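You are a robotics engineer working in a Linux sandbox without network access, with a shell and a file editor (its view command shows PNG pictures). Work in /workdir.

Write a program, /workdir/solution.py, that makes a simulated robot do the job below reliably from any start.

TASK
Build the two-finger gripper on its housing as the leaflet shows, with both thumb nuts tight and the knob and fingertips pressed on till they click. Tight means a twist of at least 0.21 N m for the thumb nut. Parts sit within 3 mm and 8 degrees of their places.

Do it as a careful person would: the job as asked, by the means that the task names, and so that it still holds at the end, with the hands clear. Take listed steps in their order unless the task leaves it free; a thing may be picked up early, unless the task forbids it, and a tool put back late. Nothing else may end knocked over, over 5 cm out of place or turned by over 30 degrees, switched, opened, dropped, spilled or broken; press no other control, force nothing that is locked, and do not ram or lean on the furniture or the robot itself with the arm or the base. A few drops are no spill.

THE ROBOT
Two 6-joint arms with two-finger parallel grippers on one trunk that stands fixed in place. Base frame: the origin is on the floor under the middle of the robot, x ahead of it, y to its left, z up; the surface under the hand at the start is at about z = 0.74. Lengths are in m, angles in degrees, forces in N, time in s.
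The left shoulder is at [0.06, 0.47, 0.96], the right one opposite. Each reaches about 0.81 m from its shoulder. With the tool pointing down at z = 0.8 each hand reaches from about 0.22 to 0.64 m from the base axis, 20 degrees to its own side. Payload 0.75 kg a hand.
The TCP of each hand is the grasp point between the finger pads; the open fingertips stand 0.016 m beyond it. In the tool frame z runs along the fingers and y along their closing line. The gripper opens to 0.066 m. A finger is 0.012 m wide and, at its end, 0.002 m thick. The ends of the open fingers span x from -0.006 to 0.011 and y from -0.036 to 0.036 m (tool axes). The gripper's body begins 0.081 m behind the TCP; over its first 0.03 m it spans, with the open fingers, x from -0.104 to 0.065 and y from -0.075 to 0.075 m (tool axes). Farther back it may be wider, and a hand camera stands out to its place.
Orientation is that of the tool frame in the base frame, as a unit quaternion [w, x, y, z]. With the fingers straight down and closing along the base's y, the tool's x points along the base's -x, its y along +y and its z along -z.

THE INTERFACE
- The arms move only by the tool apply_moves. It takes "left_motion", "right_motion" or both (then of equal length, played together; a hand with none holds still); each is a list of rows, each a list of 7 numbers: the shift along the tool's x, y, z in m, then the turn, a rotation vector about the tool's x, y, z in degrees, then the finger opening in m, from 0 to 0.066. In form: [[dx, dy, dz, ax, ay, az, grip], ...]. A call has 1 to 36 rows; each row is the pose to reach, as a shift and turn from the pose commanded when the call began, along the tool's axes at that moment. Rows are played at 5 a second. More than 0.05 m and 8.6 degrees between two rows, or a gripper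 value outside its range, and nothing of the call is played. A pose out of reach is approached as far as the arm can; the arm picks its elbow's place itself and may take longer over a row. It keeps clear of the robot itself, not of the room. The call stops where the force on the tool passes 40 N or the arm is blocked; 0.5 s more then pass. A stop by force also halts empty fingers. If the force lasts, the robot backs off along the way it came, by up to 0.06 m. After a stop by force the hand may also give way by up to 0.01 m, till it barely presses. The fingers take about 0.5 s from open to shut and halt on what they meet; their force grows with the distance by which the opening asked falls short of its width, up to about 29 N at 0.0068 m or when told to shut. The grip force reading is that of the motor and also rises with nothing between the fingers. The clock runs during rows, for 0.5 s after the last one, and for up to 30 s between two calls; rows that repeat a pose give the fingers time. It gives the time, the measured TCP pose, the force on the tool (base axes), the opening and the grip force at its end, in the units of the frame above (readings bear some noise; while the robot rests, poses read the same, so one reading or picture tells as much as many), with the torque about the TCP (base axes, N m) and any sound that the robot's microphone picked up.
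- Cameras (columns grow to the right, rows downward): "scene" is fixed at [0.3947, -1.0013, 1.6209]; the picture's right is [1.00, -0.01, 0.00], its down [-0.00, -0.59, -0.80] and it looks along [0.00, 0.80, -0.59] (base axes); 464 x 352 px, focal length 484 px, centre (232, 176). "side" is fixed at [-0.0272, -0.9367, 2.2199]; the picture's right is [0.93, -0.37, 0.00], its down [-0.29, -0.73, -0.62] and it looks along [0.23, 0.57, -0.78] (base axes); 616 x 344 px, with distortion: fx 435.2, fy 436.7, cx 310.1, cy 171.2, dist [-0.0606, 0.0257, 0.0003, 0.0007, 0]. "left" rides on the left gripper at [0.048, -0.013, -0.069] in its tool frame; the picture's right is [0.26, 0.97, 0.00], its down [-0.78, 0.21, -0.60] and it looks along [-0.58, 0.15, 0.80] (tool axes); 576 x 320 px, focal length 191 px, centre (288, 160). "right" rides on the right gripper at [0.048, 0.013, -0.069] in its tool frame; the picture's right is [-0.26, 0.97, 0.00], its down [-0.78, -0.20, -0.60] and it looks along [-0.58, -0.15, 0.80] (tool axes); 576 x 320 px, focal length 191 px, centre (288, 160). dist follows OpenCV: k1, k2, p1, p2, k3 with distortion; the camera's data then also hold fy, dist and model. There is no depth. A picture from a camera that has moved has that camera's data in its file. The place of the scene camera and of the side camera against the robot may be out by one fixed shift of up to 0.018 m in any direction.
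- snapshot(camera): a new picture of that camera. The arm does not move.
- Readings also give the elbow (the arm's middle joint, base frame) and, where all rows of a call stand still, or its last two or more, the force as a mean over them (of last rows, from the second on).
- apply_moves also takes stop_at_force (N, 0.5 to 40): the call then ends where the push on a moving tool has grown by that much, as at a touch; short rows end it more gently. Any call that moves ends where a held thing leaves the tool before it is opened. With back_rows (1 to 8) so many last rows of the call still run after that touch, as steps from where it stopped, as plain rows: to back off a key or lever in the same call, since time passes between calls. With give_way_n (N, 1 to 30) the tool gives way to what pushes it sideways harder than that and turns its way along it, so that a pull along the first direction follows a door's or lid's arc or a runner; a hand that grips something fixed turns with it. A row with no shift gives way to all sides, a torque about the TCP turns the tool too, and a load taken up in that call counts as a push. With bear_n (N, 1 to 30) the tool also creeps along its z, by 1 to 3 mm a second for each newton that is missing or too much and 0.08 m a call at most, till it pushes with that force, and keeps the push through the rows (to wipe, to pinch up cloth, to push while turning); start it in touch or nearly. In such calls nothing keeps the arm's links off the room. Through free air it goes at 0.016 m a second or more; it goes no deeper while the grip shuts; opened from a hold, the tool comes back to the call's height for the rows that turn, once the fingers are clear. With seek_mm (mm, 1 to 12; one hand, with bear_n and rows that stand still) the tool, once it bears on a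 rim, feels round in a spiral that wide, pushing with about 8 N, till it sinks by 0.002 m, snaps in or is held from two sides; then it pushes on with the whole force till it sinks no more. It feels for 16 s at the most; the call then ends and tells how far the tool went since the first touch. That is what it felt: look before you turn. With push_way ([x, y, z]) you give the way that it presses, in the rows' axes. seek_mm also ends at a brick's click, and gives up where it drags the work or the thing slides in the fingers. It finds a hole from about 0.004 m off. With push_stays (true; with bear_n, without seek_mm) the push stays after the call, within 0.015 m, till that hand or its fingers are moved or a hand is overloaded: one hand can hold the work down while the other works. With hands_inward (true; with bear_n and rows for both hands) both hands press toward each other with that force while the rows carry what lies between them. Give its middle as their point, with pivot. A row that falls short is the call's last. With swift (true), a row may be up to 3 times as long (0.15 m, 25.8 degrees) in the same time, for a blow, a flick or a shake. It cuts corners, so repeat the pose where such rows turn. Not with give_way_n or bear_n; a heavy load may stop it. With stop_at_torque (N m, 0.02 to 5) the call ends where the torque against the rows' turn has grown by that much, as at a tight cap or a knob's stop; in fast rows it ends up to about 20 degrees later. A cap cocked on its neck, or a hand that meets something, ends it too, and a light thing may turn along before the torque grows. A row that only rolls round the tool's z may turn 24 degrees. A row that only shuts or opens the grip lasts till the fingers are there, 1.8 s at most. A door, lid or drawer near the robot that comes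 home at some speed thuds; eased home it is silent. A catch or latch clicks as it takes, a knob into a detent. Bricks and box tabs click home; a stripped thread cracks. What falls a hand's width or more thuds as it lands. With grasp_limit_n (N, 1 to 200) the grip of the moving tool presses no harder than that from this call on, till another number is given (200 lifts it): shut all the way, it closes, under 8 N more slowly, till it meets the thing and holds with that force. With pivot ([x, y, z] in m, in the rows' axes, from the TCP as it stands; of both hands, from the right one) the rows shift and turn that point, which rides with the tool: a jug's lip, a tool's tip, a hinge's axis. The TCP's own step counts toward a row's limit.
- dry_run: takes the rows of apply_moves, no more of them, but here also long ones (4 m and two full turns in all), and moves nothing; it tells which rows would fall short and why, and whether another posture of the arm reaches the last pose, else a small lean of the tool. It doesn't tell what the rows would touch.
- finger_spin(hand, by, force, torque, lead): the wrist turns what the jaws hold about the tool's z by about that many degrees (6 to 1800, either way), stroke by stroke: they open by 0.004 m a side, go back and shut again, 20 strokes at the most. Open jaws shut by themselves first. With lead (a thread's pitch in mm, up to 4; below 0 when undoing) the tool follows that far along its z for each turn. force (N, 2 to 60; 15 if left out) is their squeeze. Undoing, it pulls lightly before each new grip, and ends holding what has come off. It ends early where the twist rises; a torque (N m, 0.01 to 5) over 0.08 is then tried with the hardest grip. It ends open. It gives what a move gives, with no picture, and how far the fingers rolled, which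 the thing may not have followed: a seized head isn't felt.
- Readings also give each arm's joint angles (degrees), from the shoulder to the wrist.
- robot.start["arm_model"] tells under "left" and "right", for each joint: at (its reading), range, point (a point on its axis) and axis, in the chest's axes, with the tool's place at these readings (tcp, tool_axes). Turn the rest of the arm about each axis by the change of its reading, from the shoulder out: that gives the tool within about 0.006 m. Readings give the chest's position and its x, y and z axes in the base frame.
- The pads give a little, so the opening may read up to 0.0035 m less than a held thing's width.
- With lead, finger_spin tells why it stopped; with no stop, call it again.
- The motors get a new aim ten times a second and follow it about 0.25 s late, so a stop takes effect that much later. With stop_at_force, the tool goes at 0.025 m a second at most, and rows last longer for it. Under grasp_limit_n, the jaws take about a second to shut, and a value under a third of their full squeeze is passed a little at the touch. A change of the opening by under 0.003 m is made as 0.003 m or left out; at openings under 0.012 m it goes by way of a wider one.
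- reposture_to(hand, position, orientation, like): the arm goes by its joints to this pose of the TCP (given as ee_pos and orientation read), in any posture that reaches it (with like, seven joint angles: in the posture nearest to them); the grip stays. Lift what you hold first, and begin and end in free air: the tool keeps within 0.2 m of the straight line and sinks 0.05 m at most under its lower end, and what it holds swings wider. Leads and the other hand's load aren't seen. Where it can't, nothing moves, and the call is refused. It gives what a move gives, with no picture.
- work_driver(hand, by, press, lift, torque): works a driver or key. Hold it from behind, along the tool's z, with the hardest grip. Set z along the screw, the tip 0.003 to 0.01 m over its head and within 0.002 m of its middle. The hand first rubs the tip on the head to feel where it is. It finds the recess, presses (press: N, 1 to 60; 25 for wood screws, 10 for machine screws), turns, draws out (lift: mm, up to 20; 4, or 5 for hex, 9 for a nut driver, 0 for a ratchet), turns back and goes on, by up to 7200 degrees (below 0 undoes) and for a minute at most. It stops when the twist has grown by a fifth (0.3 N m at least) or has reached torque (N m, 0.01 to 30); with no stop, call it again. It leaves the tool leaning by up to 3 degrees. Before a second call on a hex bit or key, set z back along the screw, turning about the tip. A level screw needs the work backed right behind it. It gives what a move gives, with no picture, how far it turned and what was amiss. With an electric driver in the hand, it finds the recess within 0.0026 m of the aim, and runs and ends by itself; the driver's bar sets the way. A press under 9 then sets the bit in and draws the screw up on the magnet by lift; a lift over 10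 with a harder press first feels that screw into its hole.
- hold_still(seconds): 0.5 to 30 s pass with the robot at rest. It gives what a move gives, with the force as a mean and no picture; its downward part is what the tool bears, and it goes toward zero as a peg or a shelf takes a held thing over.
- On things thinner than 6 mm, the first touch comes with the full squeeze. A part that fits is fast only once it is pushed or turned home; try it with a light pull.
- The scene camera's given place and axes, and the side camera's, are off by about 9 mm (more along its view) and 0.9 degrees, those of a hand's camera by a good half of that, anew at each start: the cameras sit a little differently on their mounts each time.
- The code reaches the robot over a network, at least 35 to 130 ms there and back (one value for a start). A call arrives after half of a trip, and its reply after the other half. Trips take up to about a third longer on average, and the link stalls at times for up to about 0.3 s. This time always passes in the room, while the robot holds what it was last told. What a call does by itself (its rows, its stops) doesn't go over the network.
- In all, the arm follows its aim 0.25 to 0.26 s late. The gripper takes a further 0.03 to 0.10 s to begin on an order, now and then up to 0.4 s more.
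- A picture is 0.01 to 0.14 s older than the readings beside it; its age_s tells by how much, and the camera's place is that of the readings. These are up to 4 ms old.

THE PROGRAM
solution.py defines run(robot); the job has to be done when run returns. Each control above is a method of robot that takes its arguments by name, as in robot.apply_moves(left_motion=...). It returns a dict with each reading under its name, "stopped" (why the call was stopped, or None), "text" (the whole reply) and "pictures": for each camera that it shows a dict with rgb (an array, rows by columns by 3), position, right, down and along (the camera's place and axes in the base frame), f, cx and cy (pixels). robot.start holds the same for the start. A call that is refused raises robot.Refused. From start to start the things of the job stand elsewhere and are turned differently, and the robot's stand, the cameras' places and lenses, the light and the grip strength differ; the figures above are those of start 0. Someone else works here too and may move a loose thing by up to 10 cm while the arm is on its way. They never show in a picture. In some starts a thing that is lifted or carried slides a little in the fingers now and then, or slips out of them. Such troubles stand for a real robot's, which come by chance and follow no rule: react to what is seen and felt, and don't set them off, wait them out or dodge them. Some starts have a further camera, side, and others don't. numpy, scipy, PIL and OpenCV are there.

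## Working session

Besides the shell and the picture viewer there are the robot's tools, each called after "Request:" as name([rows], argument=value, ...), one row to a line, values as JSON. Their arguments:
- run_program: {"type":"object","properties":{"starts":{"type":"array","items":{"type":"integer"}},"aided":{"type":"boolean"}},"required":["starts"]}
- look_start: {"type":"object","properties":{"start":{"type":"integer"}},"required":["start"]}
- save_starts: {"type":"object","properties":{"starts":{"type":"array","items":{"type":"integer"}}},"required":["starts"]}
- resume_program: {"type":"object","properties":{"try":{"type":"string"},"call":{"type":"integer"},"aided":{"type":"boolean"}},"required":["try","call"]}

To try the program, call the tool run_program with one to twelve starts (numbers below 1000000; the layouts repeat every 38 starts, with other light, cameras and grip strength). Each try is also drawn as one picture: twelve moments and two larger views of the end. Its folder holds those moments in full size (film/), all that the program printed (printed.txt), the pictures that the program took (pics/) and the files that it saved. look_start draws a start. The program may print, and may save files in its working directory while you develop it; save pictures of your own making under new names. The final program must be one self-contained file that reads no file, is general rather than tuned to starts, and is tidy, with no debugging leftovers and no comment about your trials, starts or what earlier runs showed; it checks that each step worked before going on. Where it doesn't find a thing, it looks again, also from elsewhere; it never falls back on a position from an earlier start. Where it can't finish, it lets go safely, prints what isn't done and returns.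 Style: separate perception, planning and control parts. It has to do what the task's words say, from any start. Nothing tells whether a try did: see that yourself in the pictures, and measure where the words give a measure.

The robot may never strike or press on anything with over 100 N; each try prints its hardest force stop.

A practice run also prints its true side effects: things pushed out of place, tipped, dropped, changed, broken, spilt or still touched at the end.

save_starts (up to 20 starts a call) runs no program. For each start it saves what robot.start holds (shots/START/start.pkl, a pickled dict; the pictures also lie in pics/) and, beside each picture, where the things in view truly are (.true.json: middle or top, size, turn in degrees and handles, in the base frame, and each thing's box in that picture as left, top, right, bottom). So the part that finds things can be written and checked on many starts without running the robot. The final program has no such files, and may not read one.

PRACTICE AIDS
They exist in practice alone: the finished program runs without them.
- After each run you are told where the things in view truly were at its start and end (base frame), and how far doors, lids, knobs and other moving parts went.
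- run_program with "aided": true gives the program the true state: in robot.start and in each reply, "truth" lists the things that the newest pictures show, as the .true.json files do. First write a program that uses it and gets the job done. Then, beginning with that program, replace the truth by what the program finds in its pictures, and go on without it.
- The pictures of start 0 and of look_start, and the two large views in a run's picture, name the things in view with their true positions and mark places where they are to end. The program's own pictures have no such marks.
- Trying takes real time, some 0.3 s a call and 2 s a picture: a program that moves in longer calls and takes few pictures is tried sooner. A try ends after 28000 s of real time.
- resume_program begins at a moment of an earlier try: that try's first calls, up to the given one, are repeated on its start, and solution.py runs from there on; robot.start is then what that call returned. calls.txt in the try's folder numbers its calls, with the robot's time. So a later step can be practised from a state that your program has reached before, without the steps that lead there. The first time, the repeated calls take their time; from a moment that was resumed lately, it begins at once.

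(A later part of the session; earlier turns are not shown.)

```bash
cd /workdir && cat src/f_finding.py
```

```text
# ======================================================================================
# Perception: finding things
# ======================================================================================

# Ranges of brightness, red over green and blue over green, all as logarithms against the table's wood.
COLOURS = {
    "black": ((-9, -0.2, -0.25), (-0.8, 0.2, 0.28)), "blue": ((-0.8, -0.7, 0.3), (0.2, -0.35, 0.7)),
    "brass": ((-1.4, 0.08, -1.6), (0.2, 0.33, -0.25)), "green": ((-1.9, -0.9, -0.9), (-0.4, -0.14, 0.03)),
    "navy": ((-1.6, -0.4, 0.36), (-0.3, 0.05, 1.2)), "orange": ((-1.1, 0.38, -1.2), (0.0, 0.66, -0.2)),
    "red": ((-1.3, 0.55, -0.2), (-0.1, 1.3, 0.25)), "slate": ((-1.4, -0.26, 0.18), (-0.35, -0.09, 0.38)),
    "steel": ((-0.85, -0.2, -0.08), (0.5, 0.04, 0.28)), "white": ((-0.15, -0.19, 0.07), (0.6, -0.06, 0.26))}
COLOUR_BLUR = np.array([0.15, 0.04, 0.05], np.float32)
WHOLE_TABLE = (0.17, 0.74, -0.62, 0.62)
ON_PEG = spread([0.5, 0.5, 0.2], [0.3, 0.3, 0.01])


def around(place, reach):
    """The region of the table within reach of a place."""
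    return max(place[0] - reach, WHOLE_TABLE[0]), place[0] + reach, place[1] - reach, place[1] + reach


def silhouette(view, bodies, grow):
    """The pixels that bodies cover, and those within grow of them."""
    mask = np.zeros(view.size[::-1], np.uint8)
    for shape, T in bodies:
        for solid in shape.solids:
            corners = carry(T, solid.corners)
            corners = corners[(corners - view.eye) @ view.T[:3, 2] > 2 * MM]
            if len(corners) > 2:
                cv2.fillConvexPoly(mask, cv2.convexHull(np.clip(view.project(corners), -2e4, 2e4).round().astype(np.int32)), 1)
    return cv2.dilate(mask, np.ones((2 * grow + 1,) * 2, np.uint8)) > 0


class Clues:
    """A view's colours against the table's and its edges, wherever nothing known explains them."""

    def __init__(self, view):
        self.view = view
        rgb = cv2.GaussianBlur(view.rgb.astype(np.float32), (0, 0), 0.7)
        red, green, blue = np.moveaxis(rgb, 2, 0)
        warm = (red > 1.15 * blue) & (green > 1.04 * blue) & (red > 0.5 * np.percentile(red[::4, ::4], 80))
        logs = np.log((rgb / (np.median(rgb[warm], 0) if warm.any() else np.float32(200)) + 0.1) / 1.1)
        hues = np.dstack([logs.mean(2), logs[..., 0] - logs[..., 1], logs[..., 2] - logs[..., 1]]).astype(np.float32)
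        wooden = np.exp(-0.5 * ((hues / np.float32([0.35, 0.05, 0.07])) ** 2).sum(2))
        level = cv2.GaussianBlur(hues * wooden[..., None], (0, 0), 12) / (cv2.GaussianBlur(wooden, (0, 0), 12)[..., None] + 0.01)
        off = np.maximum(np.abs(hues - level) - np.float32([0.05, 0.01, 0.02]), 0) / np.float32([0.13, 0.025, 0.04])
        self.hues = packed(np.dstack([hues, np.exp(-0.5 * (off ** 2).sum(2))]))
        gx, gy = (cv2.Sobel(view.tones / np.float32(4000), cv2.CV_32F, *order) / 8 for order in ((1, 0), (0, 1)))
        tensor = np.dstack([(gx * gx).sum(2), (gx * gy).sum(2), (gy * gy).sum(2)])
        energy = tensor[..., :1] + tensor[..., 2:]
        self.edges = packed(1.3 * tensor / (energy + 0.25 * cv2.dilate(energy, np.ones((5, 5)))[..., None] + 0.024 ** 2))
        self.jaws = silhouette(view, view.jaws(), 5)
        self.explain([], None)

    def explain(self, bodies, table):
        """Leaves open what is neither one of the bodies nor beyond the table's bounds."""
        closed = self.jaws | silhouette(self.view, bodies, 1)
        if table:
            x, y, _ = np.moveaxis(self.view.on_level(np.indices(self.view.size).T, TABLE), 2, 0)
            closed |= (x < table[0]) | (x > table[1]) | (y < table[2]) | (y > table[3])
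        self.open = packed(~closed)

    def colour(self, pixels, names):
        """From 1 where pixels have the named colours to -1 where they have not."""
        hues = sample(self.hues, pixels)
        low, high = (np.array([COLOURS[name][k] for name in names], np.float32) for k in (0, 1))
        within = np.exp(-0.5 * (((hues[..., :3] - np.clip(hues[..., :3], low, high)) / COLOUR_BLUR) ** 2).sum(-1))
        return within * (2 - 1.4 * hues[..., 3]) - 1

    def rate(self, shape, T, shifts):
        """For a shape at T moved by each shift: the evidence of its edges, that of its colours, and how much of it shows."""
        view, eye = self.view, carry(inverse(T), self.view.eye)
        chosen = np.flatnonzero(shape.outline(eye)[0])
        chosen = chosen[::len(chosen) // 160 + 1]
        chosen = chosen[~shape.hides(eye, shape.points[chosen])]
        faces, names, angle = shape.surface(eye, 50)
        if not len(chosen) or not len(faces):
            return np.zeros((3, len(shifts)))
        points = carry(T, shape.points[chosen])
        along = view.project(points + 0.1 * shape.steps[chosen] @ T[:3, :3].T) - view.project(points)
        lengths, (tx, ty) = np.linalg.norm(along, axis=1), unit(along).T
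        pixels = view.project(points + shifts[:, None])
        edges = (sample(self.edges, pixels) * np.c_[ty * ty - 0.4 * tx * tx, -2.8 * tx * ty, tx * tx - 0.4 * ty * ty]).sum(2)
        edges = (edges * sample(self.open, pixels)) @ lengths / (lengths.sum() + 1e-9)
        pixels = view.project(carry(T, faces) + shifts[:, None])
        shown = sample(self.open, pixels)
        size = view.focal * np.sqrt(angle * len(faces))
        return size * np.array([edges, (self.colour(pixels, names) * shown).mean(1), shown.mean(1)])


class Sighting:
    """A pose at which pictures show a kind of thing, and how well they do."""

    def __init__(self, shape, pose, evidence, clues):
        self.pose, self.middle, self.clues = pose, carry(pose, shape.middle), clues
        self.score = merit(evidence)
        self.edges, self.colour = evidence[:2] / (evidence[2] + 6)
        quality = self.score / (evidence[2] + 6)
        self.likely = self.edges > 0.24 and quality > 0.24 and self.score > 6
        self.certain = self.edges > 0.3 and quality > 0.35 and self.score > 16


def merit(evidence):
    edges, colour, shown = evidence
    return edges + 0.35 * colour - 0.22 * shown


def level_grid(x0, x1, y0, y1, pitch):
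    x, y = np.meshgrid(np.arange(x0, x1 + 1e-9, pitch), np.arange(y0, y1 + 1e-9, pitch), indexing="ij")
    return np.dstack([x, y, 0 * x])


def likely_places(shape, rest, all_clues, region):
    """Places in a region of the table, those first at which the pictures have most of a shape's colour."""
    pitch, corners = 4 * MM, carry(rest, shape.corners)
    grid, height = level_grid(*region, pitch) + TABLE * UP, min(corners[:, 2].max(), 0.055)
    names = shape.surface(shape.middle + [0.1, 0.1, 0.3], 50)[1]
    name = "steel" if names.count("steel") > 0.7 * len(names) else max(sorted(set(names) - {"steel"}), key=names.count)
    total, weight = np.zeros(grid.shape[:2]), np.zeros(grid.shape[:2])
    for clues in all_clues:
        for share in (0.25, 0.7):
            pixels = clues.view.project(grid + share * height * UP)
            shown = sample(clues.open, pixels) * np.minimum(0.25 / np.linalg.norm(grid - clues.view.eye, axis=2), 1) ** 3
            value = np.maximum(clues.colour(pixels, [name]), 0)
            if name == "steel":
                value = (value + sample(clues.edges, pixels)[..., ::2].sum(2)) / 2
            total, weight = total + shown * value, weight + shown
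    width = np.ptp(corners[:, :2], axis=0).max()
    heat = cv2.GaussianBlur(total / (weight + 1), (0, 0), width / 4.5 / pitch)
    heat -= 0.7 * cv2.GaussianBlur(heat, (0, 0), (width / 2 + 8 * MM) / pitch)
    peaks = np.argwhere((heat >= cv2.dilate(heat, np.ones((7, 7)))) & (heat > 0.01))
    return [grid[i, j] for i, j in sorted(peaks, key=lambda p: -heat[tuple(p)])]


def best_clues(all_clues, point, count=5):
    """The views that show a point best."""
    def worth(clues):
        ring = clues.view.project(point + disc(40, 0, sides=8) * MM)
        return sample(clues.open, ring[None]).mean() / max(np.linalg.norm(point - clues.view.eye), 0.2) ** 2

    return [c for c in sorted(all_clues, key=worth, reverse=True)[:count] if worth(c) > 1.5]


def search(shape, rest, period, clues, place, radius):
    """The best pose of a shape that rests on the table within radius of a place, turned any way."""
    corners = carry(rest, shape.corners)
    centred = frame(np.r_[-(corners.min(0) + corners.max(0))[:2] / 2, 0]) @ rest
    reach = np.ptp(corners[:, :2], axis=0).max() / 2

    def best(yaws, about, span, pitch, count=1):
        shifts = level_grid(-span, span, -span, span, pitch).reshape(-1, 3)
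        results = []
        for yaw in yaws:
            evidence = sum(c.rate(shape, about_z(yaw, about) @ centred, shifts) for c in clues)
            results += [(merit(evidence[:, k]), yaw, about + shifts[k], evidence[:, k]) for k in np.argsort(-merit(evidence))[:count]]
        return sorted(results, key=lambda r: -r[0])

    def apart(a, b):
        return abs(wrap(a[1] - b[1], period or 360)) > 2.1 * step or np.linalg.norm(a[2] - b[2]) > 3.1 * pitch

    pitch, large = max(reach / 16, 1.6 * MM), reach > 0.05
    step = min(np.degrees(2 * pitch / reach), period / 3) if period else 0
    starts = []
    for result in best(np.arange(0, period, step) if period else [0], place, radius, pitch, 12 if large else 1):
        if len(starts) < (10 if large else 3) and all(apart(result, other) for other in starts):
            starts.append(result)
    finals = []
    for _, yaw, about, _ in starts:
        for share in (0.4, 0.15):
            final = best(yaw + step * share * np.arange(-1, 2) if period else [0], about, 4 * pitch * share, pitch * share)[0]
            _, yaw, about, _ = final
        finals.append(final)
    _, yaw, about, evidence = max(finals, key=lambda r: r[0])
    return Sighting(shape, about_z(yaw, about) @ centred, evidence, clues)


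def sightings(shape, period, all_clues, region, rest=np.eye(4), views=5, places=10):
    """Where in a region the pictures show a shape, the best first."""
    found = []
    apart = np.ptp(carry(rest, shape.corners)[:, :2], axis=0).max() / 2 + 6 * MM
    for place in likely_places(shape, rest, all_clues, region)[:places]:
        clues = best_clues(all_clues, place + 0.01 * UP, views)
        if clues and all(np.linalg.norm((s.middle - place)[:2]) > apart for s in found if s.likely):
            radius = 8 * MM + 0.4 * shape.radius
            found.append(search(shape, rest, period, clues, place, radius))
            if found[-1].likely and np.abs(found[-1].middle - place)[:2].max() > 0.7 * radius:
                again = search(shape, rest, period, clues, np.r_[found[-1].middle[:2], TABLE], radius)
                found[-1] = max(found[-1], again, key=lambda s: s.score)
            if found[-1].certain and found[-1].edges > 0.44:
                break
    return sorted(found, key=lambda s: -s.score)


@functools.cache
def toppled(kind):
    """The poses in which a part may rest on the table once it has fallen over."""
    solids, corners, poses = kind.shape.solids, kind.shape.corners, []
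    centre = np.average([s.middle for s in solids], 0, [np.ptp(s.corners, axis=0).prod() for s in solids])
    for yaw in np.arange(0, max(kind.period, 1), 90):
        R = axis_turn(1, np.arange(60, 121)) @ axis_turn(2, yaw)
        height = ((centre - corners) @ R[:, 2].T).max(0)
        for k in 1 + np.flatnonzero((height[1:-1] < height[:-2]) & (height[1:-1] < height[2:])):
            poses.append(frame(-(corners @ R[k, 2]).min() * UP, R[k]))
    return poses


def bare_table(all_clues):
    """A grid on the table, and how surely the pictures show bare wood at its points: at best, and on average."""
    grid = level_grid(0.1, 0.9, -0.75, 0.75, 4 * MM) + TABLE * UP
    wood, shown = [], []
    for clues in all_clues:
        near, pixels = np.linalg.norm(grid - clues.view.eye, axis=2) < 0.5, clues.view.project(grid)
        wood.append(near * sample(clues.hues[..., 3] * ~clues.jaws, pixels))
        shown.append(near * sample(packed(~clues.jaws), pixels))
    return grid, np.max(wood, 0), np.sum(wood, 0) / (np.sum(shown, 0) + 0.01)


def table_bounds(grid, wood):
    """The table's edges, as met on the way out from its middle. An edge in the platform's shadow is taken to lie under it."""
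    x, y = grid[:, 0, 0], grid[0, :, 1]
    near = x[(np.median(wood[:, np.abs(y) < 0.45], 1) < 0.6) & (x < 0.32)].max(initial=0) + 8 * MM
    off = np.median(wood[np.abs(x - 0.45) < 0.15], 0) < 0.4
    return (near if near > 0.2 else 0.175, 0.8,
            y[off & (y < -0.55)].max(initial=-0.75) + 0.01, y[off & (y > 0.55)].min(initial=0.75) - 0.01)


def leaflet_pose(grid, wood):
    """The middle of the leaflet's lower edge: bare wood before and beside it, none behind."""
    pitch, half = grid[1, 0, 0] - grid[0, 0, 0], LEAFLET_WIDTH * MM / 2
    local = level_grid(-0.1, 0.1, -0.28, 0.28, pitch)
    best = -np.inf, None
    for yaw in np.arange(-25, 25.1, 1.0):
        x, y, _ = np.moveaxis(local @ about_z(yaw)[:3, :3], 2, 0)
        pattern = ((x > -0.015) & (x < 0.06) & (np.abs(y) < half + 0.015)) * np.where((x > 0) & (np.abs(y) < half), -1, 1)
        fit = cv2.filter2D(wood - 0.5, -1, pattern.astype(np.float32), borderType=cv2.BORDER_CONSTANT)
        fit[(grid[..., 0] < 0.45) | (grid[..., 0] > 0.78)] = -np.inf
        best = max(best, (fit.max(), about_z(yaw, grid.reshape(-1, 3)[fit.argmax()])), key=lambda b: b[0])
    return best[1]


class Survey:
    """Finds things in a set of views and enters them in the scene."""

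    def __init__(self, scene):
        self.scene, self.clues = scene, []

    def add(self, views):
        self.clues += [Clues(view) for view in views]
        self.register()

    def register(self):
        """Sets each view's pose by the things that it shows."""
        for clues in self.clues:
            before = self.scene.state()
            self.scene.observe(clues.view, self.scene.in_view(clues.view, 0.35))
            self.scene.restore(before)
        self.explain()

    def explain(self):
        for clues in self.clues:
            clues.explain(self.scene.bodies(clues.view) + self.scene.fixtures, self.scene.table)

    def enter(self, thing, sighting, arms=None, views=3):
        """Enters a thing where it was sighted, unless its edges fail to fit the pictures closely. Tells whether it did."""
        scene, first = self.scene, sighting.clues[0].view
        looks = [clues.view for arm in arms or sorted(scene.arms, key=lambda a: a is not first.arm)
                 for clues in best_clues([c for c in self.clues if c.view.arm is arm], sighting.pose[:3, 3], views)]
        before, poses = scene.state(), [view.tool for view in looks]
        scene.sight(thing, sighting.pose, first)
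        return self.verify(thing, looks, FAIR + 0.06 - 0.04 * thing.searches * sighting.likely, before, poses)

    def verify(self, thing, looks, least, before, poses):
        """Keeps a thing just entered if its edges fit these views well enough; else goes back to the state and poses before."""
        fits = [self.scene.observe(view, [thing])[thing] for view in looks]
        quality = sum(fit.quality * fit.seen ** 2 for fit in fits) / (sum(fit.seen ** 2 for fit in fits) + 20)
        note('  enter', thing.kind.name, '%.2f' % quality, *['%.2f/%d' % (f.quality, f.seen) for f in fits]) if quality < 0.55 or thing.kind is WASHER else 0 #D
        self.quality = quality #D
        if quality < least:
            self.scene.restore(before)
            for view, tool in zip(looks, poses):
                view.refresh(tool)
        if thing.shape.radius > 0.05:
            self.register()
        self.explain()
        return not thing.lost

    def find_on_pegs(self, washer, holder):
        """Enters a washer on a free peg of the holder, if the pictures show it there."""
        for peg in PEGS:
            place = carry(holder.pose(), peg[:3, 3])
            if washer.lost and all(t is holder or t.gone() or np.linalg.norm(t.middle() - place) > 0.015 for t in self.scene.things):
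                looks = [c.view for c in self.clues if c.view.contains(c.view.project(place), 15)]
                looks = sorted(looks, key=lambda view: np.linalg.norm(view.eye - place))[:4]
                before, poses = self.scene.state(), [view.tool for view in looks]
                self.scene.put(washer, holder, peg, ON_PEG)
                self.verify(washer, looks, FAIR + 0.03, before, poses)

    def locate(self, housing):
        """Finds the housing, by the arm that sees it best."""
        found = sightings(housing.shape, 360, self.clues, (0.25, 0.62, -0.35, 0.35), views=1)
        return any(self.enter(housing, s, [s.clues[0].view.arm], 6) for s in found if s.likely)

    def calibrate(self, housing, views):
        """Learns an arm's errors from its pictures of the housing."""
        for view in views:
            before, pose = self.scene.state(), housing.pose()
            if self.scene.observe(view, [housing])[housing].quality < SURE:
                self.scene.restore(before)
                view.refresh()
                seen = search(housing.shape, np.eye(4), 360, [Clues(view)], pose[:3, 3], 45 * MM)
                if seen.likely:
                    self.scene.align(housing, seen.pose @ about_z(180 * round(yaw_of(inverse(pose) @ seen.pose) / 180)), view, spread(4, 2))
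                note('  aligned', seen.likely, mmdeg(twist_between(pose, seen.pose, pose[:3, 3]))) #D
                self.scene.observe(view, [housing])
        self.add(views)

    def lay_out(self, housing):
        """Finds which way round the housing stands, the table's bounds and the leaflet."""
        housing.lost, place = True, housing.pose()[:3, 3]
        self.explain()
        again = search(housing.shape, np.eye(4), 360, best_clues(self.clues, place), place, 5 * MM)
        if abs(yaw_of(inverse(again.pose) @ housing.local)) > 90:
            housing.local = housing.local @ about_z(180)
        housing.lost = False
        grid, best, mean = bare_table(self.clues)
        self.scene.table = table_bounds(grid, mean)
        self.scene.fixtures[1:] = [(LEAFLET, leaflet_pose(grid, best))]
        self.explain()

    def candidates(self, thing, region):
        """Sightings of a thing, the best first. A part that was seen before may have toppled since."""
        found = sightings(self.scene.with_load(thing), thing.kind.period, self.clues, region)
        for rest in toppled(thing.kind) if thing.kind.grips and thing.was_seen() else ():
            found += sightings(thing.shape, 360, self.clues, region, rest, places=4)
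        return sorted(found, key=lambda s: -s.score)
```

```bash
cd /workdir && cat src/g_planning.py src/g_planning2.py src/g_planning3.py
```

```text
# ======================================================================================
# Planning: room for the hand
# ======================================================================================

REACH = 0.601
BODY_MARGIN = 7 * MM


def hand_points(opening):
    """Points on the hand in the tool's frame, and the margin that each needs."""
    jaw = JAW_POINTS + [0, opening / 2, 0]
    points = np.vstack([jaw, jaw * [1, -1, 1], BODY_POINTS])
    return points, np.r_[np.tile(np.clip(-0.06 * jaw[:, 2], 0, 1), 2), np.full(len(BODY_POINTS), BODY_MARGIN)]


class Obstacles:
    """The table and the solids that stand on it, for telling how near the hand comes to them."""

    def __init__(self, bodies):
        self.bodies, self.solids = bodies, []
        for shape, T in bodies:
            for solid in shape.solids:
                if solid.radius > 7.5 * MM:
                    corners, normals = carry(T, solid.corners), solid.normals @ T[:3, :3].T
                    self.solids.append((corners.min(0), corners.max(0), normals, solid.offsets + normals @ T[:3, 3]))

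    def level_distance(self, places):
        """How far places on the table lie from the box round the nearest body."""
        distance = np.full(places.shape[:-1], np.inf)
        for shape, T in self.bodies:
            box = cv2.boxPoints(cv2.minAreaRect(carry(T, shape.corners)[:, :2].astype(np.float32)))
            sides = unit(box[[1, 3]] - box[0])
            beyond = np.abs((places - box.mean(0)) @ sides.T) - np.linalg.norm(box[[1, 3]] - box[0], axis=1) / 2
            distance = np.minimum(distance, np.linalg.norm(np.maximum(beyond, 0), axis=-1))
        return distance

    def clearance(self, poses, points, margins=0.0, enough=0.02):
        """The least gap, up to enough, that points on the tool leave in any of the tool's poses."""
        poses = np.reshape(poses, (-1, 4, 4))
        X = (points @ poses[:, :3, :3].transpose(0, 2, 1) + poses[:, None, :3, 3]).reshape(-1, 3)
        margins = (margins * np.ones((len(poses), len(points)))).ravel()
        gap, slack = min(enough, (X[:, 2] - margins).min() - TABLE), enough + margins.max()
        order = np.argsort(X[:, 2])
        X, margins = X[order], margins[order]
        low, high = X.min(0), X.max(0)
        for first, last, normals, offsets in self.solids:
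            if (first - slack > high).any() or (last + slack < low).any():
                continue
            below = X[:np.searchsorted(X[:, 2], last[2] + slack)]
            near = np.flatnonzero(((below > first - slack) & (below < last + slack)).all(1))
            if len(near):
                gap = min(gap, ((X[near] @ normals.T - offsets).max(1) - margins[near]).min())
        return gap


def reachable(side, T, spare=0.0):
    q = backward(side, T)
    return (wrist_distance(side, T) < REACH - spare) & ((q > JOINT_LOW) & (q < JOINT_HIGH)).all(-1)


def drawn_in(side, T, height, pull):
    """T lifted to at least that height and drawn toward the shoulder by pull, or more where reach demands it."""
    T = raised(T, max(height - T[2, 3], 0))
    wrist = T[:3, 3] - HAND_LENGTH * T[:3, 2] - SHOULDERS[side]
    out = np.hypot(*wrist[:2])
    wanted = max(min(out - pull, np.sqrt(max((REACH - 0.008) ** 2 - wrist[2] ** 2, 0))), min(out, 0.22))
    return frame(np.r_[wrist[:2] * (wanted / out - 1), 0]) @ T


def joint_steps(side, start, end, longest, widest):
    """Postures evenly between two, the tool's steps no longer and its turns no wider than that."""
    poses = forward(side, np.linspace(start, end, 13))
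    shift = np.linalg.norm(np.diff(poses[:, :3, 3], axis=0), axis=1).max() * 12
    angle = np.degrees(np.arccos(np.clip(((poses[1:, :3, :3] * poses[:-1, :3, :3]).sum((1, 2)) - 1) / 2, -1, 1))).max() * 12
    count = int(max(shift / longest, angle / widest)) + 1
    return list(np.linspace(start, end, count + 1)[1:])


def plan_route(side, start, goal, obstacles, points, margins):
    """Postures from one tool pose to another, over whatever stands between. None if there is no way.

    The room round the hand has to grow as it moves off sideways from either end.
    """
    ends = [start, goal]
    for growth, enough in ((0.35, 14 * MM), (0.1, 4 * MM)):
        rooms = [obstacles.clearance(T, points, margins, enough) - 2 * MM for T in ends]
        for height, pull in ((0, 0), (0.87, 0), (0.91, 0), (0.95, 0), (0.95, 0.06), (1.0, 0.06), (1.0, 0.14), (1.06, 0.2)):
            stops = backward(side, np.array([start] + [drawn_in(side, T, height, pull) for T in ends if height] + [goal]))
            legs = [(a, b) for a, b in zip(stops, stops[1:]) if np.abs(a - b).max() > 0.2]
            if not legs:
                return [stops[-1]]
            poses = forward(side, [q for leg in legs for q in joint_steps(side, *leg, 8 * MM, 4)])
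            needs = np.min([room + growth * np.linalg.norm((poses - T)[:, :2, 3], axis=1) for room, T in zip(rooms, ends)], 0)
            if obstacles.clearance(poses, points, margins + np.minimum(needs, 18 * MM)[:, None], 1 * MM) >= 0:
                return [q for leg in legs for q in joint_steps(side, *leg, 0.04, 18) + [leg[1]]]
    return None


# ======================================================================================
# Planning: how to hold a part
# ======================================================================================

LEANS = (0, 8, -8, 15, -15, 22, -22, 29, -29, 36, -36, 43, -43)
CANTS = (0, 5, -5, 10, -10, 15, -15)
SKEWS = (0, 10, -10, 20, -20)
YAWS = range(0, 360, 15)
HOVER = 30 * MM


class Hold:
    """A tool pose in a part's frame, the fingers closing across one of its grips.

    With cant they don't close level, and with skew not square to the faces. Such holds reach farther but are less exact.
    """

    def __init__(self, grip, heading, lean, depth, cant=0, skew=0):
        self.lean, self.cant, self.skew, self.width = lean, cant, skew, grip.width * MM
        R = axis_turn(2, heading + skew) @ axis_turn(0, cant) @ leaning(0, lean)
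        along, side, askew = np.radians(np.abs([lean, cant, skew]))
        drop = (JAW_TIP * MM - PAD[2]) * np.cos(along) + 4.8 * MM * np.sin(along) + self.width / 2 * np.sin(side)
        self.local = frame(np.array([grip.x, grip.y, grip.top - depth]) * MM + drop * UP - R @ PAD, R)
        self.squared = frame(self.local[:3, 3], leaning(heading, lean))
        self.span = self.width / np.cos(askew) + (14 * np.tan(askew) + 0.7 * depth * np.tan(side)) * MM
        self.exact = not (cant or skew or grip.in_hole)
        self.cost = (grip.cost + (lean / 12) ** 2 + max(-lean, 0) / 10 + (cant / 6) ** 2 + (skew / 8) ** 2
                     + 0.4 * (grip.depths[0] - depth) + (not self.exact))
        self.possible = (self.span < 0.0605 and (not cant or depth - grip.width * np.sin(side) > 3.3)
                         and not (grip.in_hole and (skew or abs(lean) > 25)))

    def opening(self, gap):
        return min(self.span + 2 * gap, FULL_OPENING)


@functools.cache
def holds_of(kind, exact):
    """The exact holds of a kind of part, or all of them, the best first."""
    cants, skews = ((0,), (0,)) if exact or kind.period < 90 else (CANTS, SKEWS)
    holds = [Hold(grip, heading, lean, depth, cant, skew) for grip in kind.grips for depth in grip.depths
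             for heading in (grip.headings if kind.period > 180 else grip.headings[:1])
             for lean in LEANS for cant in cants for skew in skews]
    return sorted([hold for hold in holds if hold.possible and (hold.exact or not exact)], key=lambda hold: hold.cost)


def alike(kind, T):
    """The poses that can't be told from T."""
    step = kind.period or 15
    return np.array([T @ about_z(a) for a in np.arange(0, 359, step)])


def posture_cost(side, tools, rise):
    """How awkward tool poses are, with room to rise above them; infinite where they can't be reached."""
    cost = np.zeros(len(tools))
    for T in (tools, raised(tools, rise)):
        q = backward(side, T)
        limit = np.minimum(q - JOINT_LOW, JOINT_HIGH - q)[:, [0, 1, 3, 4, 5]].min(1)
        spare = REACH - wrist_distance(side, T)
        now = (6 * np.clip(1 - spare / 0.05, 0, 1) ** 3 + 3 * np.clip(1 - limit / 20, 0, 1) ** 2 + 4 * np.maximum(3.5 - limit, 0)
               + (q[:, 3] / 60) ** 2 + (q[:, 5] / 150) ** 2)
        cost = np.maximum(cost, np.where((spare > 0) & (limit > 0.5) & (q[:, 2] < JOINT_HIGH[2] - 5), now, np.inf))
    return cost


def best_stance(side, hold, poses, obstacles, gap, rise, bound=np.inf):
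    """Of a part's alike poses, the one at which a hold is best taken or let go, and its cost."""
    tools = poses @ hold.local
    costs = posture_cost(side, tools, rise)
    points, margins = hand_points(hold.opening(gap))
    best = bound, None
    for k in np.argsort(costs):
        if costs[k] >= best[0]:
            break
        room = obstacles.clearance([raised(tools[k], h) for h in (0, 0.012, 0.03)], points, margins, 5 * MM)
        cost = costs[k] + 0.25 * (5 - room / MM) ** 2
        if room > 0.7 * MM and cost < best[0]:
            best = cost, poses[k]
    return best if best[1] is not None else (np.inf, None)


class Transfer:
    """One arm taking a part with one hold from one pose to another."""

    def __init__(self, cost, side, hold, start, goal):
        self.cost, self.side, self.hold, self.start, self.goal = cost, side, hold, start, goal


def plan_transfer(kind, starts, goals, rise, obstacles, failed=()):
    """The best single transfer from any of the starts to any of the goals, or None. It shuns the likes of those that failed."""
    best, bound = None, np.inf
    for hold in holds_of(kind, True):
        for side in SHOULDERS:
            cost = hold.cost + 2 * sum((old.side, old.hold.lean) == (side, hold.lean) for old in failed)
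            if posture_cost(side, goals @ hold.local, rise).min() + cost >= bound:
                continue
            take, start = best_stance(side, hold, starts, obstacles, 6 * MM, HOVER, bound - cost)
            if start is not None:
                put, goal = best_stance(side, hold, goals, obstacles, 2.5 * MM, rise, bound - cost - take)
                if goal is not None:
                    bound = cost + take + put
                    best = Transfer(bound, side, hold, start, goal)
    return best


def free_spots(kind, obstacles, table):
    """Poses for standing a part on the table, by place and yaw, and how crowded each is; infinite where there is no room."""
    pitch, low, high = 4 * MM, kind.shape.low / MM, kind.shape.high / MM
    grid = level_grid(0.1, 0.7, -0.56, 0.56, pitch)[..., :2]
    room = np.minimum(obstacles.level_distance(grid), 4 * (grid[..., 0] - max(table[0] if table else 0.27, 0.2) - 0.012))
    poses = np.tile([about_z(yaw) for yaw in YAWS], (17 * 43, 1, 1, 1))
    poses[..., :3, 3] = level_grid(0.24, 0.56, -0.42, 0.42, 0.02).reshape(-1, 1, 3) + TABLE * UP
    foot = box_points(low[0], high[0], low[1], high[1], 0, 0, 12)[:, :2] * MM
    cells = np.round((foot @ poses[..., :2, :2].swapaxes(-1, -2) + poses[..., None, :2, 3] - grid[0, 0]) / pitch).astype(int)
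    room = room[cells[..., 0], cells[..., 1]].min(-1)
    usable = (room > 12 * MM).any(1)
    return poses[usable], np.where(room > 12 * MM, 5 * np.clip(1 - room / 0.06, 0, 1) ** 2, np.inf)[usable]


def spot_costs(side, hold, spots):
    poses, crowding = spots
    return posture_cost(side, (poses @ hold.local).reshape(-1, 4, 4), HOVER).reshape(crowding.shape) + crowding


def plan_set_down(side, hold, spots, obstacles):
    """A roomy place, and a way round, for standing a held part on the table. None if there is none."""
    poses = spots[0].reshape(-1, 4, 4)
    costs = spot_costs(side, hold, spots).ravel() + 4 * np.linalg.norm(poses[:, :2, 3] - [0.4, 0], axis=1)
    for k in np.argsort(costs)[:1500:7]:
        if np.isfinite(costs[k]) and best_stance(side, hold, raised(poses[k:k + 1], 4 * MM), obstacles, 6 * MM, HOVER)[1] is not None:
            return poses[k]
    return None


def best_holds(holds, poses, obstacles, gap, rise):
    """For each arm, the few holds that suit a part best at any of these poses, as transfers that go nowhere."""
    found, tools = [], (poses @ np.array([hold.local for hold in holds])[:, None]).reshape(-1, 4, 4)
    for side in SHOULDERS:
        least = posture_cost(side, tools, rise).reshape(len(holds), -1).min(1) + [hold.cost for hold in holds]
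        options, bound = [], np.inf
        for k in np.argsort(least):
            if least[k] >= bound or len(options) == 8:
                break
            cost, pose = best_stance(side, holds[k], poses, obstacles, gap, rise, bound - holds[k].cost)
            if pose is not None:
                options.append(Transfer(cost + holds[k].cost, side, holds[k], pose, pose))
                bound = min(bound, options[-1].cost + 4)
        found += sorted(options, key=lambda o: o.cost + o.hold.cost)[:4]
    return sorted(found, key=lambda o: o.cost)


def ways_to_take(kind, pose, obstacles):
    return best_holds(holds_of(kind, False), alike(kind, pose), obstacles, 6 * MM, HOVER)


def plan_removal(kind, pose, spots, obstacles):
    """A transfer of a part to a roomy place, or None."""
    for take in ways_to_take(kind, pose, obstacles):
        take.goal = plan_set_down(take.side, take.hold, spots, obstacles)
        if take.goal is not None:
            return take
    return None


def plan_righting(kind, pose, spots, obstacles):
    """A transfer that stands a toppled part up, or so nearly that it settles upright when let go. None if there is none."""
    holds = []
    for grip in kind.grips:
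        for heading, lean in [(h, a) for h in grip.headings for a in (-29, -36, -43, -50, -57, -64, 43, 50, 57)]:
            hold = Hold(grip, heading, lean, grip.depths[0])
            tool = pose @ hold.local
            lift = max(TABLE + 1.5 * MM - carry(tool, hand_points(hold.opening(6 * MM))[0])[:, 2].min(), 0)
            if lift < 4.5 * MM and abs(tool[2, 1]) < 0.15 and not grip.in_hole:
                hold.local, hold.cost = inverse(pose) @ raised(tool, lift), grip.cost + lift / MM + (lean / 25) ** 2
                holds.append(hold)
    takes = [take for hold in holds for take in best_holds([hold], pose[None], obstacles, 6 * MM, HOVER)]
    for tilt in (0, 7, 14):
        for take in sorted(takes, key=lambda t: t.cost):
            eased = copy.copy(take.hold)
            eased.local = eased.local @ frame(PAD, axis_turn(1, np.sign(eased.lean) * tilt)) @ frame(-PAD)
            spot = plan_set_down(take.side, eased, spots, obstacles)
            if spot is not None:
                take.goal = spot @ eased.local @ inverse(take.hold.local)
                return take
    return None


def plan_relay(kind, takes, puts, spots, obstacles):
    """The best spot on the table for passing a part from one of the takes to one of the puts, as two transfers, or None."""
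    turns = round(kind.period / 15) if kind.period > 90 else 1
    tables = [np.array([spot_costs(leg.side, leg.hold, spots).reshape(len(spots[0]), -1, turns).min(1).ravel()
                        + leg.cost + leg.hold.cost for leg in legs]) for legs in (takes, puts)]
    least = tables[0].min(0) + tables[1].min(0)

    def end(legs, costs, spot):
        for k in [k for k in np.argsort(costs)[:8] if np.isfinite(costs[k])]:
            cost, pose = best_stance(legs[k].side, legs[k].hold, alike(kind, spot), obstacles, 6 * MM, HOVER)
            if pose is not None:
                return costs[k], Transfer(legs[k].cost + cost, legs[k].side, legs[k].hold, legs[k].start, pose)
        return np.inf, None

    best, bound = None, np.inf
    for k in np.argsort(least)[:400]:
        if least[k] >= bound - 1:
            break
        spot = spots[0][k // turns, k % turns]
        first, down = end(takes, tables[0][:, k], spot)
        second, up = end(puts, tables[1][:, k], spot) if down else (np.inf, None)
        if first + second < bound:
            best, bound = (down, Transfer(up.cost, up.side, up.hold, up.goal, up.start)), first + second
    return best


def plan_staging(kind, pose, spots, goals, rise, obstacles):
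    """Two transfers by way of a spot on the table, or None. Where need be, the second only brings the part nearer its goal."""
    takes, puts = ways_to_take(kind, pose, obstacles), best_holds(holds_of(kind, True), goals, obstacles, 2.5 * MM, rise)
    if not takes or not puts or not len(spots[0]):
        return None
    legs = plan_relay(kind, takes, puts, spots, obstacles)
    if legs or {leg.side for leg in takes} & {leg.side for leg in puts}:
        return legs
    far = [hold for hold in holds_of(kind, False) if not hold.skew and hold.cant % 10 == 0]
    takes += [take for hold in far for take in best_holds([hold], alike(kind, pose), obstacles, 6 * MM, HOVER)]
    return plan_relay(kind, takes, [Transfer(hold.cost, puts[0].side, hold, goals[0], goals[0]) for hold in far], spots, obstacles)


def hinders(body, kind, legs):
    """Whether a body stands in the way of these transfers."""
    obstacles = Obstacles([body])
    return any(obstacles.clearance([raised(pose @ leg.hold.local, h) for h in (0, 0.012, 0.03)],
                                   *hand_points(leg.hold.opening(6 * MM))) < 0.7 * MM
               for leg in legs for pose in (leg.start, leg.goal)
               ) or obstacles.level_distance(carry(legs[0].goal, kind.shape.points)[:, :2]).min() < 13 * MM


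def plan_press(top, obstacles):
    """The arm, its tool pose and the point of its shut fingers for pressing straight down on a point. None if there is none."""
    options = []
    for lean in LEANS:
        point = np.array([3.7 + 4.8 * np.sign(lean), 0, JAW_TIP]) * MM
        tools = np.array([frame(top - R @ point, R) for R in (leaning(heading, lean) for heading in range(0, 360, 15))])
        for side in SHOULDERS:
            options += [(cost + (lean / 10) ** 2, side, T, point) for cost, T in zip(posture_cost(side, tools, HOVER), tools)]
    for cost, side, T, point in sorted(options, key=lambda o: o[0]):
        if np.isfinite(cost) and obstacles.clearance(T, *hand_points(0)) > 3 * MM:
            return side, T, point
    return None


# ======================================================================================
# Planning: where to look from, and how to turn a nut
# ======================================================================================

# The left hand's x, y, heading and lean for a sweep of the table; the right hand's are mirrored.
SWEEP = ((0.26, 0.44, -90, -20), (0.26, 0.35, -90, -20), (0.32, 0.36, -60, -20), (0.42, 0.36, 0, -20), (0.5, 0.36, 0, -20),
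         (0.5, 0.28, -30, -20), (0.54, 0.28, -60, -10), (0.54, 0.2, -60, 0), (0.5, 0.12, 0, 10), (0.42, 0.1, -40, -5),
         (0.34, 0.06, 10, -20), (0.3, 0.01, 0, -20), (0.3, 0.14, -30, -20))
# The heights and the turns of the heading by which one sweep differs from the next.
SWEEP_VARIANTS = ((0.9, 0), (0.93, 25), (0.89, -25))


def sweep_poses(side, height, swing):
    way = 1 if side == "left" else -1
    poses = [frame([x, way * y, height], leaning(way * (heading + swing), lean)) for x, y, heading, lean in SWEEP]
    return [T for T in poses if reachable(side, T)]


def viewpoints(point, distance, count, obstacles, outlines):
    """Of the arms with these outlines, the one that looks at a point best, and tool poses that face it from different sides."""
    looks = [(heading, lean) for heading in range(-180, 180, 30) for lean in (-15, 0, 15, 30, 42)]
    poses = np.array([frame(point - distance * R[:, 2], R) for R in (leaning(*look) for look in looks)])
    headings, leans = np.array(looks, float).T
    best = np.inf, None, []
    for side, outline in outlines.items():
        costs, chosen, total = posture_cost(side, poses, 0.01) + (leans / 20) ** 2, [], 0.0
        while len(chosen) < count and np.isfinite(costs.min()):
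            k = costs.argmin()
            if obstacles.clearance(poses[k], *outline) > 12 * MM:
                chosen, total = chosen + [k], total + costs[k]
                costs += 12 * np.exp(-(wrap(headings - headings[k]) / 40) ** 2)
            costs[k] = np.inf
        total += 30 * (count - len(chosen))
        if total < best[0]:
            best = total, side, sorted(poses[chosen], key=lambda T: backward(side, T)[5])
    return best[1:]


class Strokes:
    """The headings through which one hand, leaning by so much, can carry a nut round clockwise."""

    GAP = 7 * MM

    def __init__(self, side, lean, headings):
        self.side, self.lean, self.headings = side, lean, headings
        self.hold = Hold(NUT.grips[0], 0, lean, 11)

    def tool(self, nut, heading, firm=False):
        """An upright hand has the nut on its roll axis, unless the grip is to be firm."""
        return nut @ about_z(heading) @ self.hold.local @ frame([0 if self.lean else PAD[0] - (3 if firm else 0.5) * MM, 0, 0])

    def heading(self, nut, tool):
        return yaw_of((inverse(nut) @ tool)[:3, :3] @ leaning(0, self.lean).T)


def plan_strokes(nut, obstacles):
    """The strokes that screw a nut down soonest, or None."""
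    best = -np.inf, None
    for lean in (0, 8, 15, 22, 29, 36, 43):
        for side in SHOULDERS:
            strokes = Strokes(side, lean, np.arange(360, -361, -8.0))
            tools = np.array([strokes.tool(nut, heading) for heading in strokes.headings])
            q, outline = backward(side, tools), hand_points(strokes.hold.opening(Strokes.GAP))
            free = (reachable(side, tools, 11 * MM) & reachable(side, raised(tools, 25 * MM))
                    & (np.abs(q[:, 3]) < 70) & (np.abs(q[:, 5]) < 160))
            for k in np.flatnonzero(free):
                free[k] = obstacles.clearance([tools[k], raised(tools[k], -6 * MM)], *outline, 5 * MM) > 1.5 * MM
            ends = np.flatnonzero(np.diff(np.r_[0, free, 0]))
            for first, last in zip(ends[::2], ends[1::2]):
                spare = max(last - first - (12 if lean else 37), 0)
                run = slice(first + spare // 2, last - (spare + 1) // 2)
                tight = np.clip(1 - (REACH - wrist_distance(side, tools[run]).max()) / 0.04, 0, 1)
                score = 8 * (last - first - spare) - 0.6 * lean - 15 * tight + 30 * (lean == 0)
                if last - first > 3 and score > best[0]:
                    best = score, Strokes(side, lean, strokes.headings[run])
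    return best[1]
```

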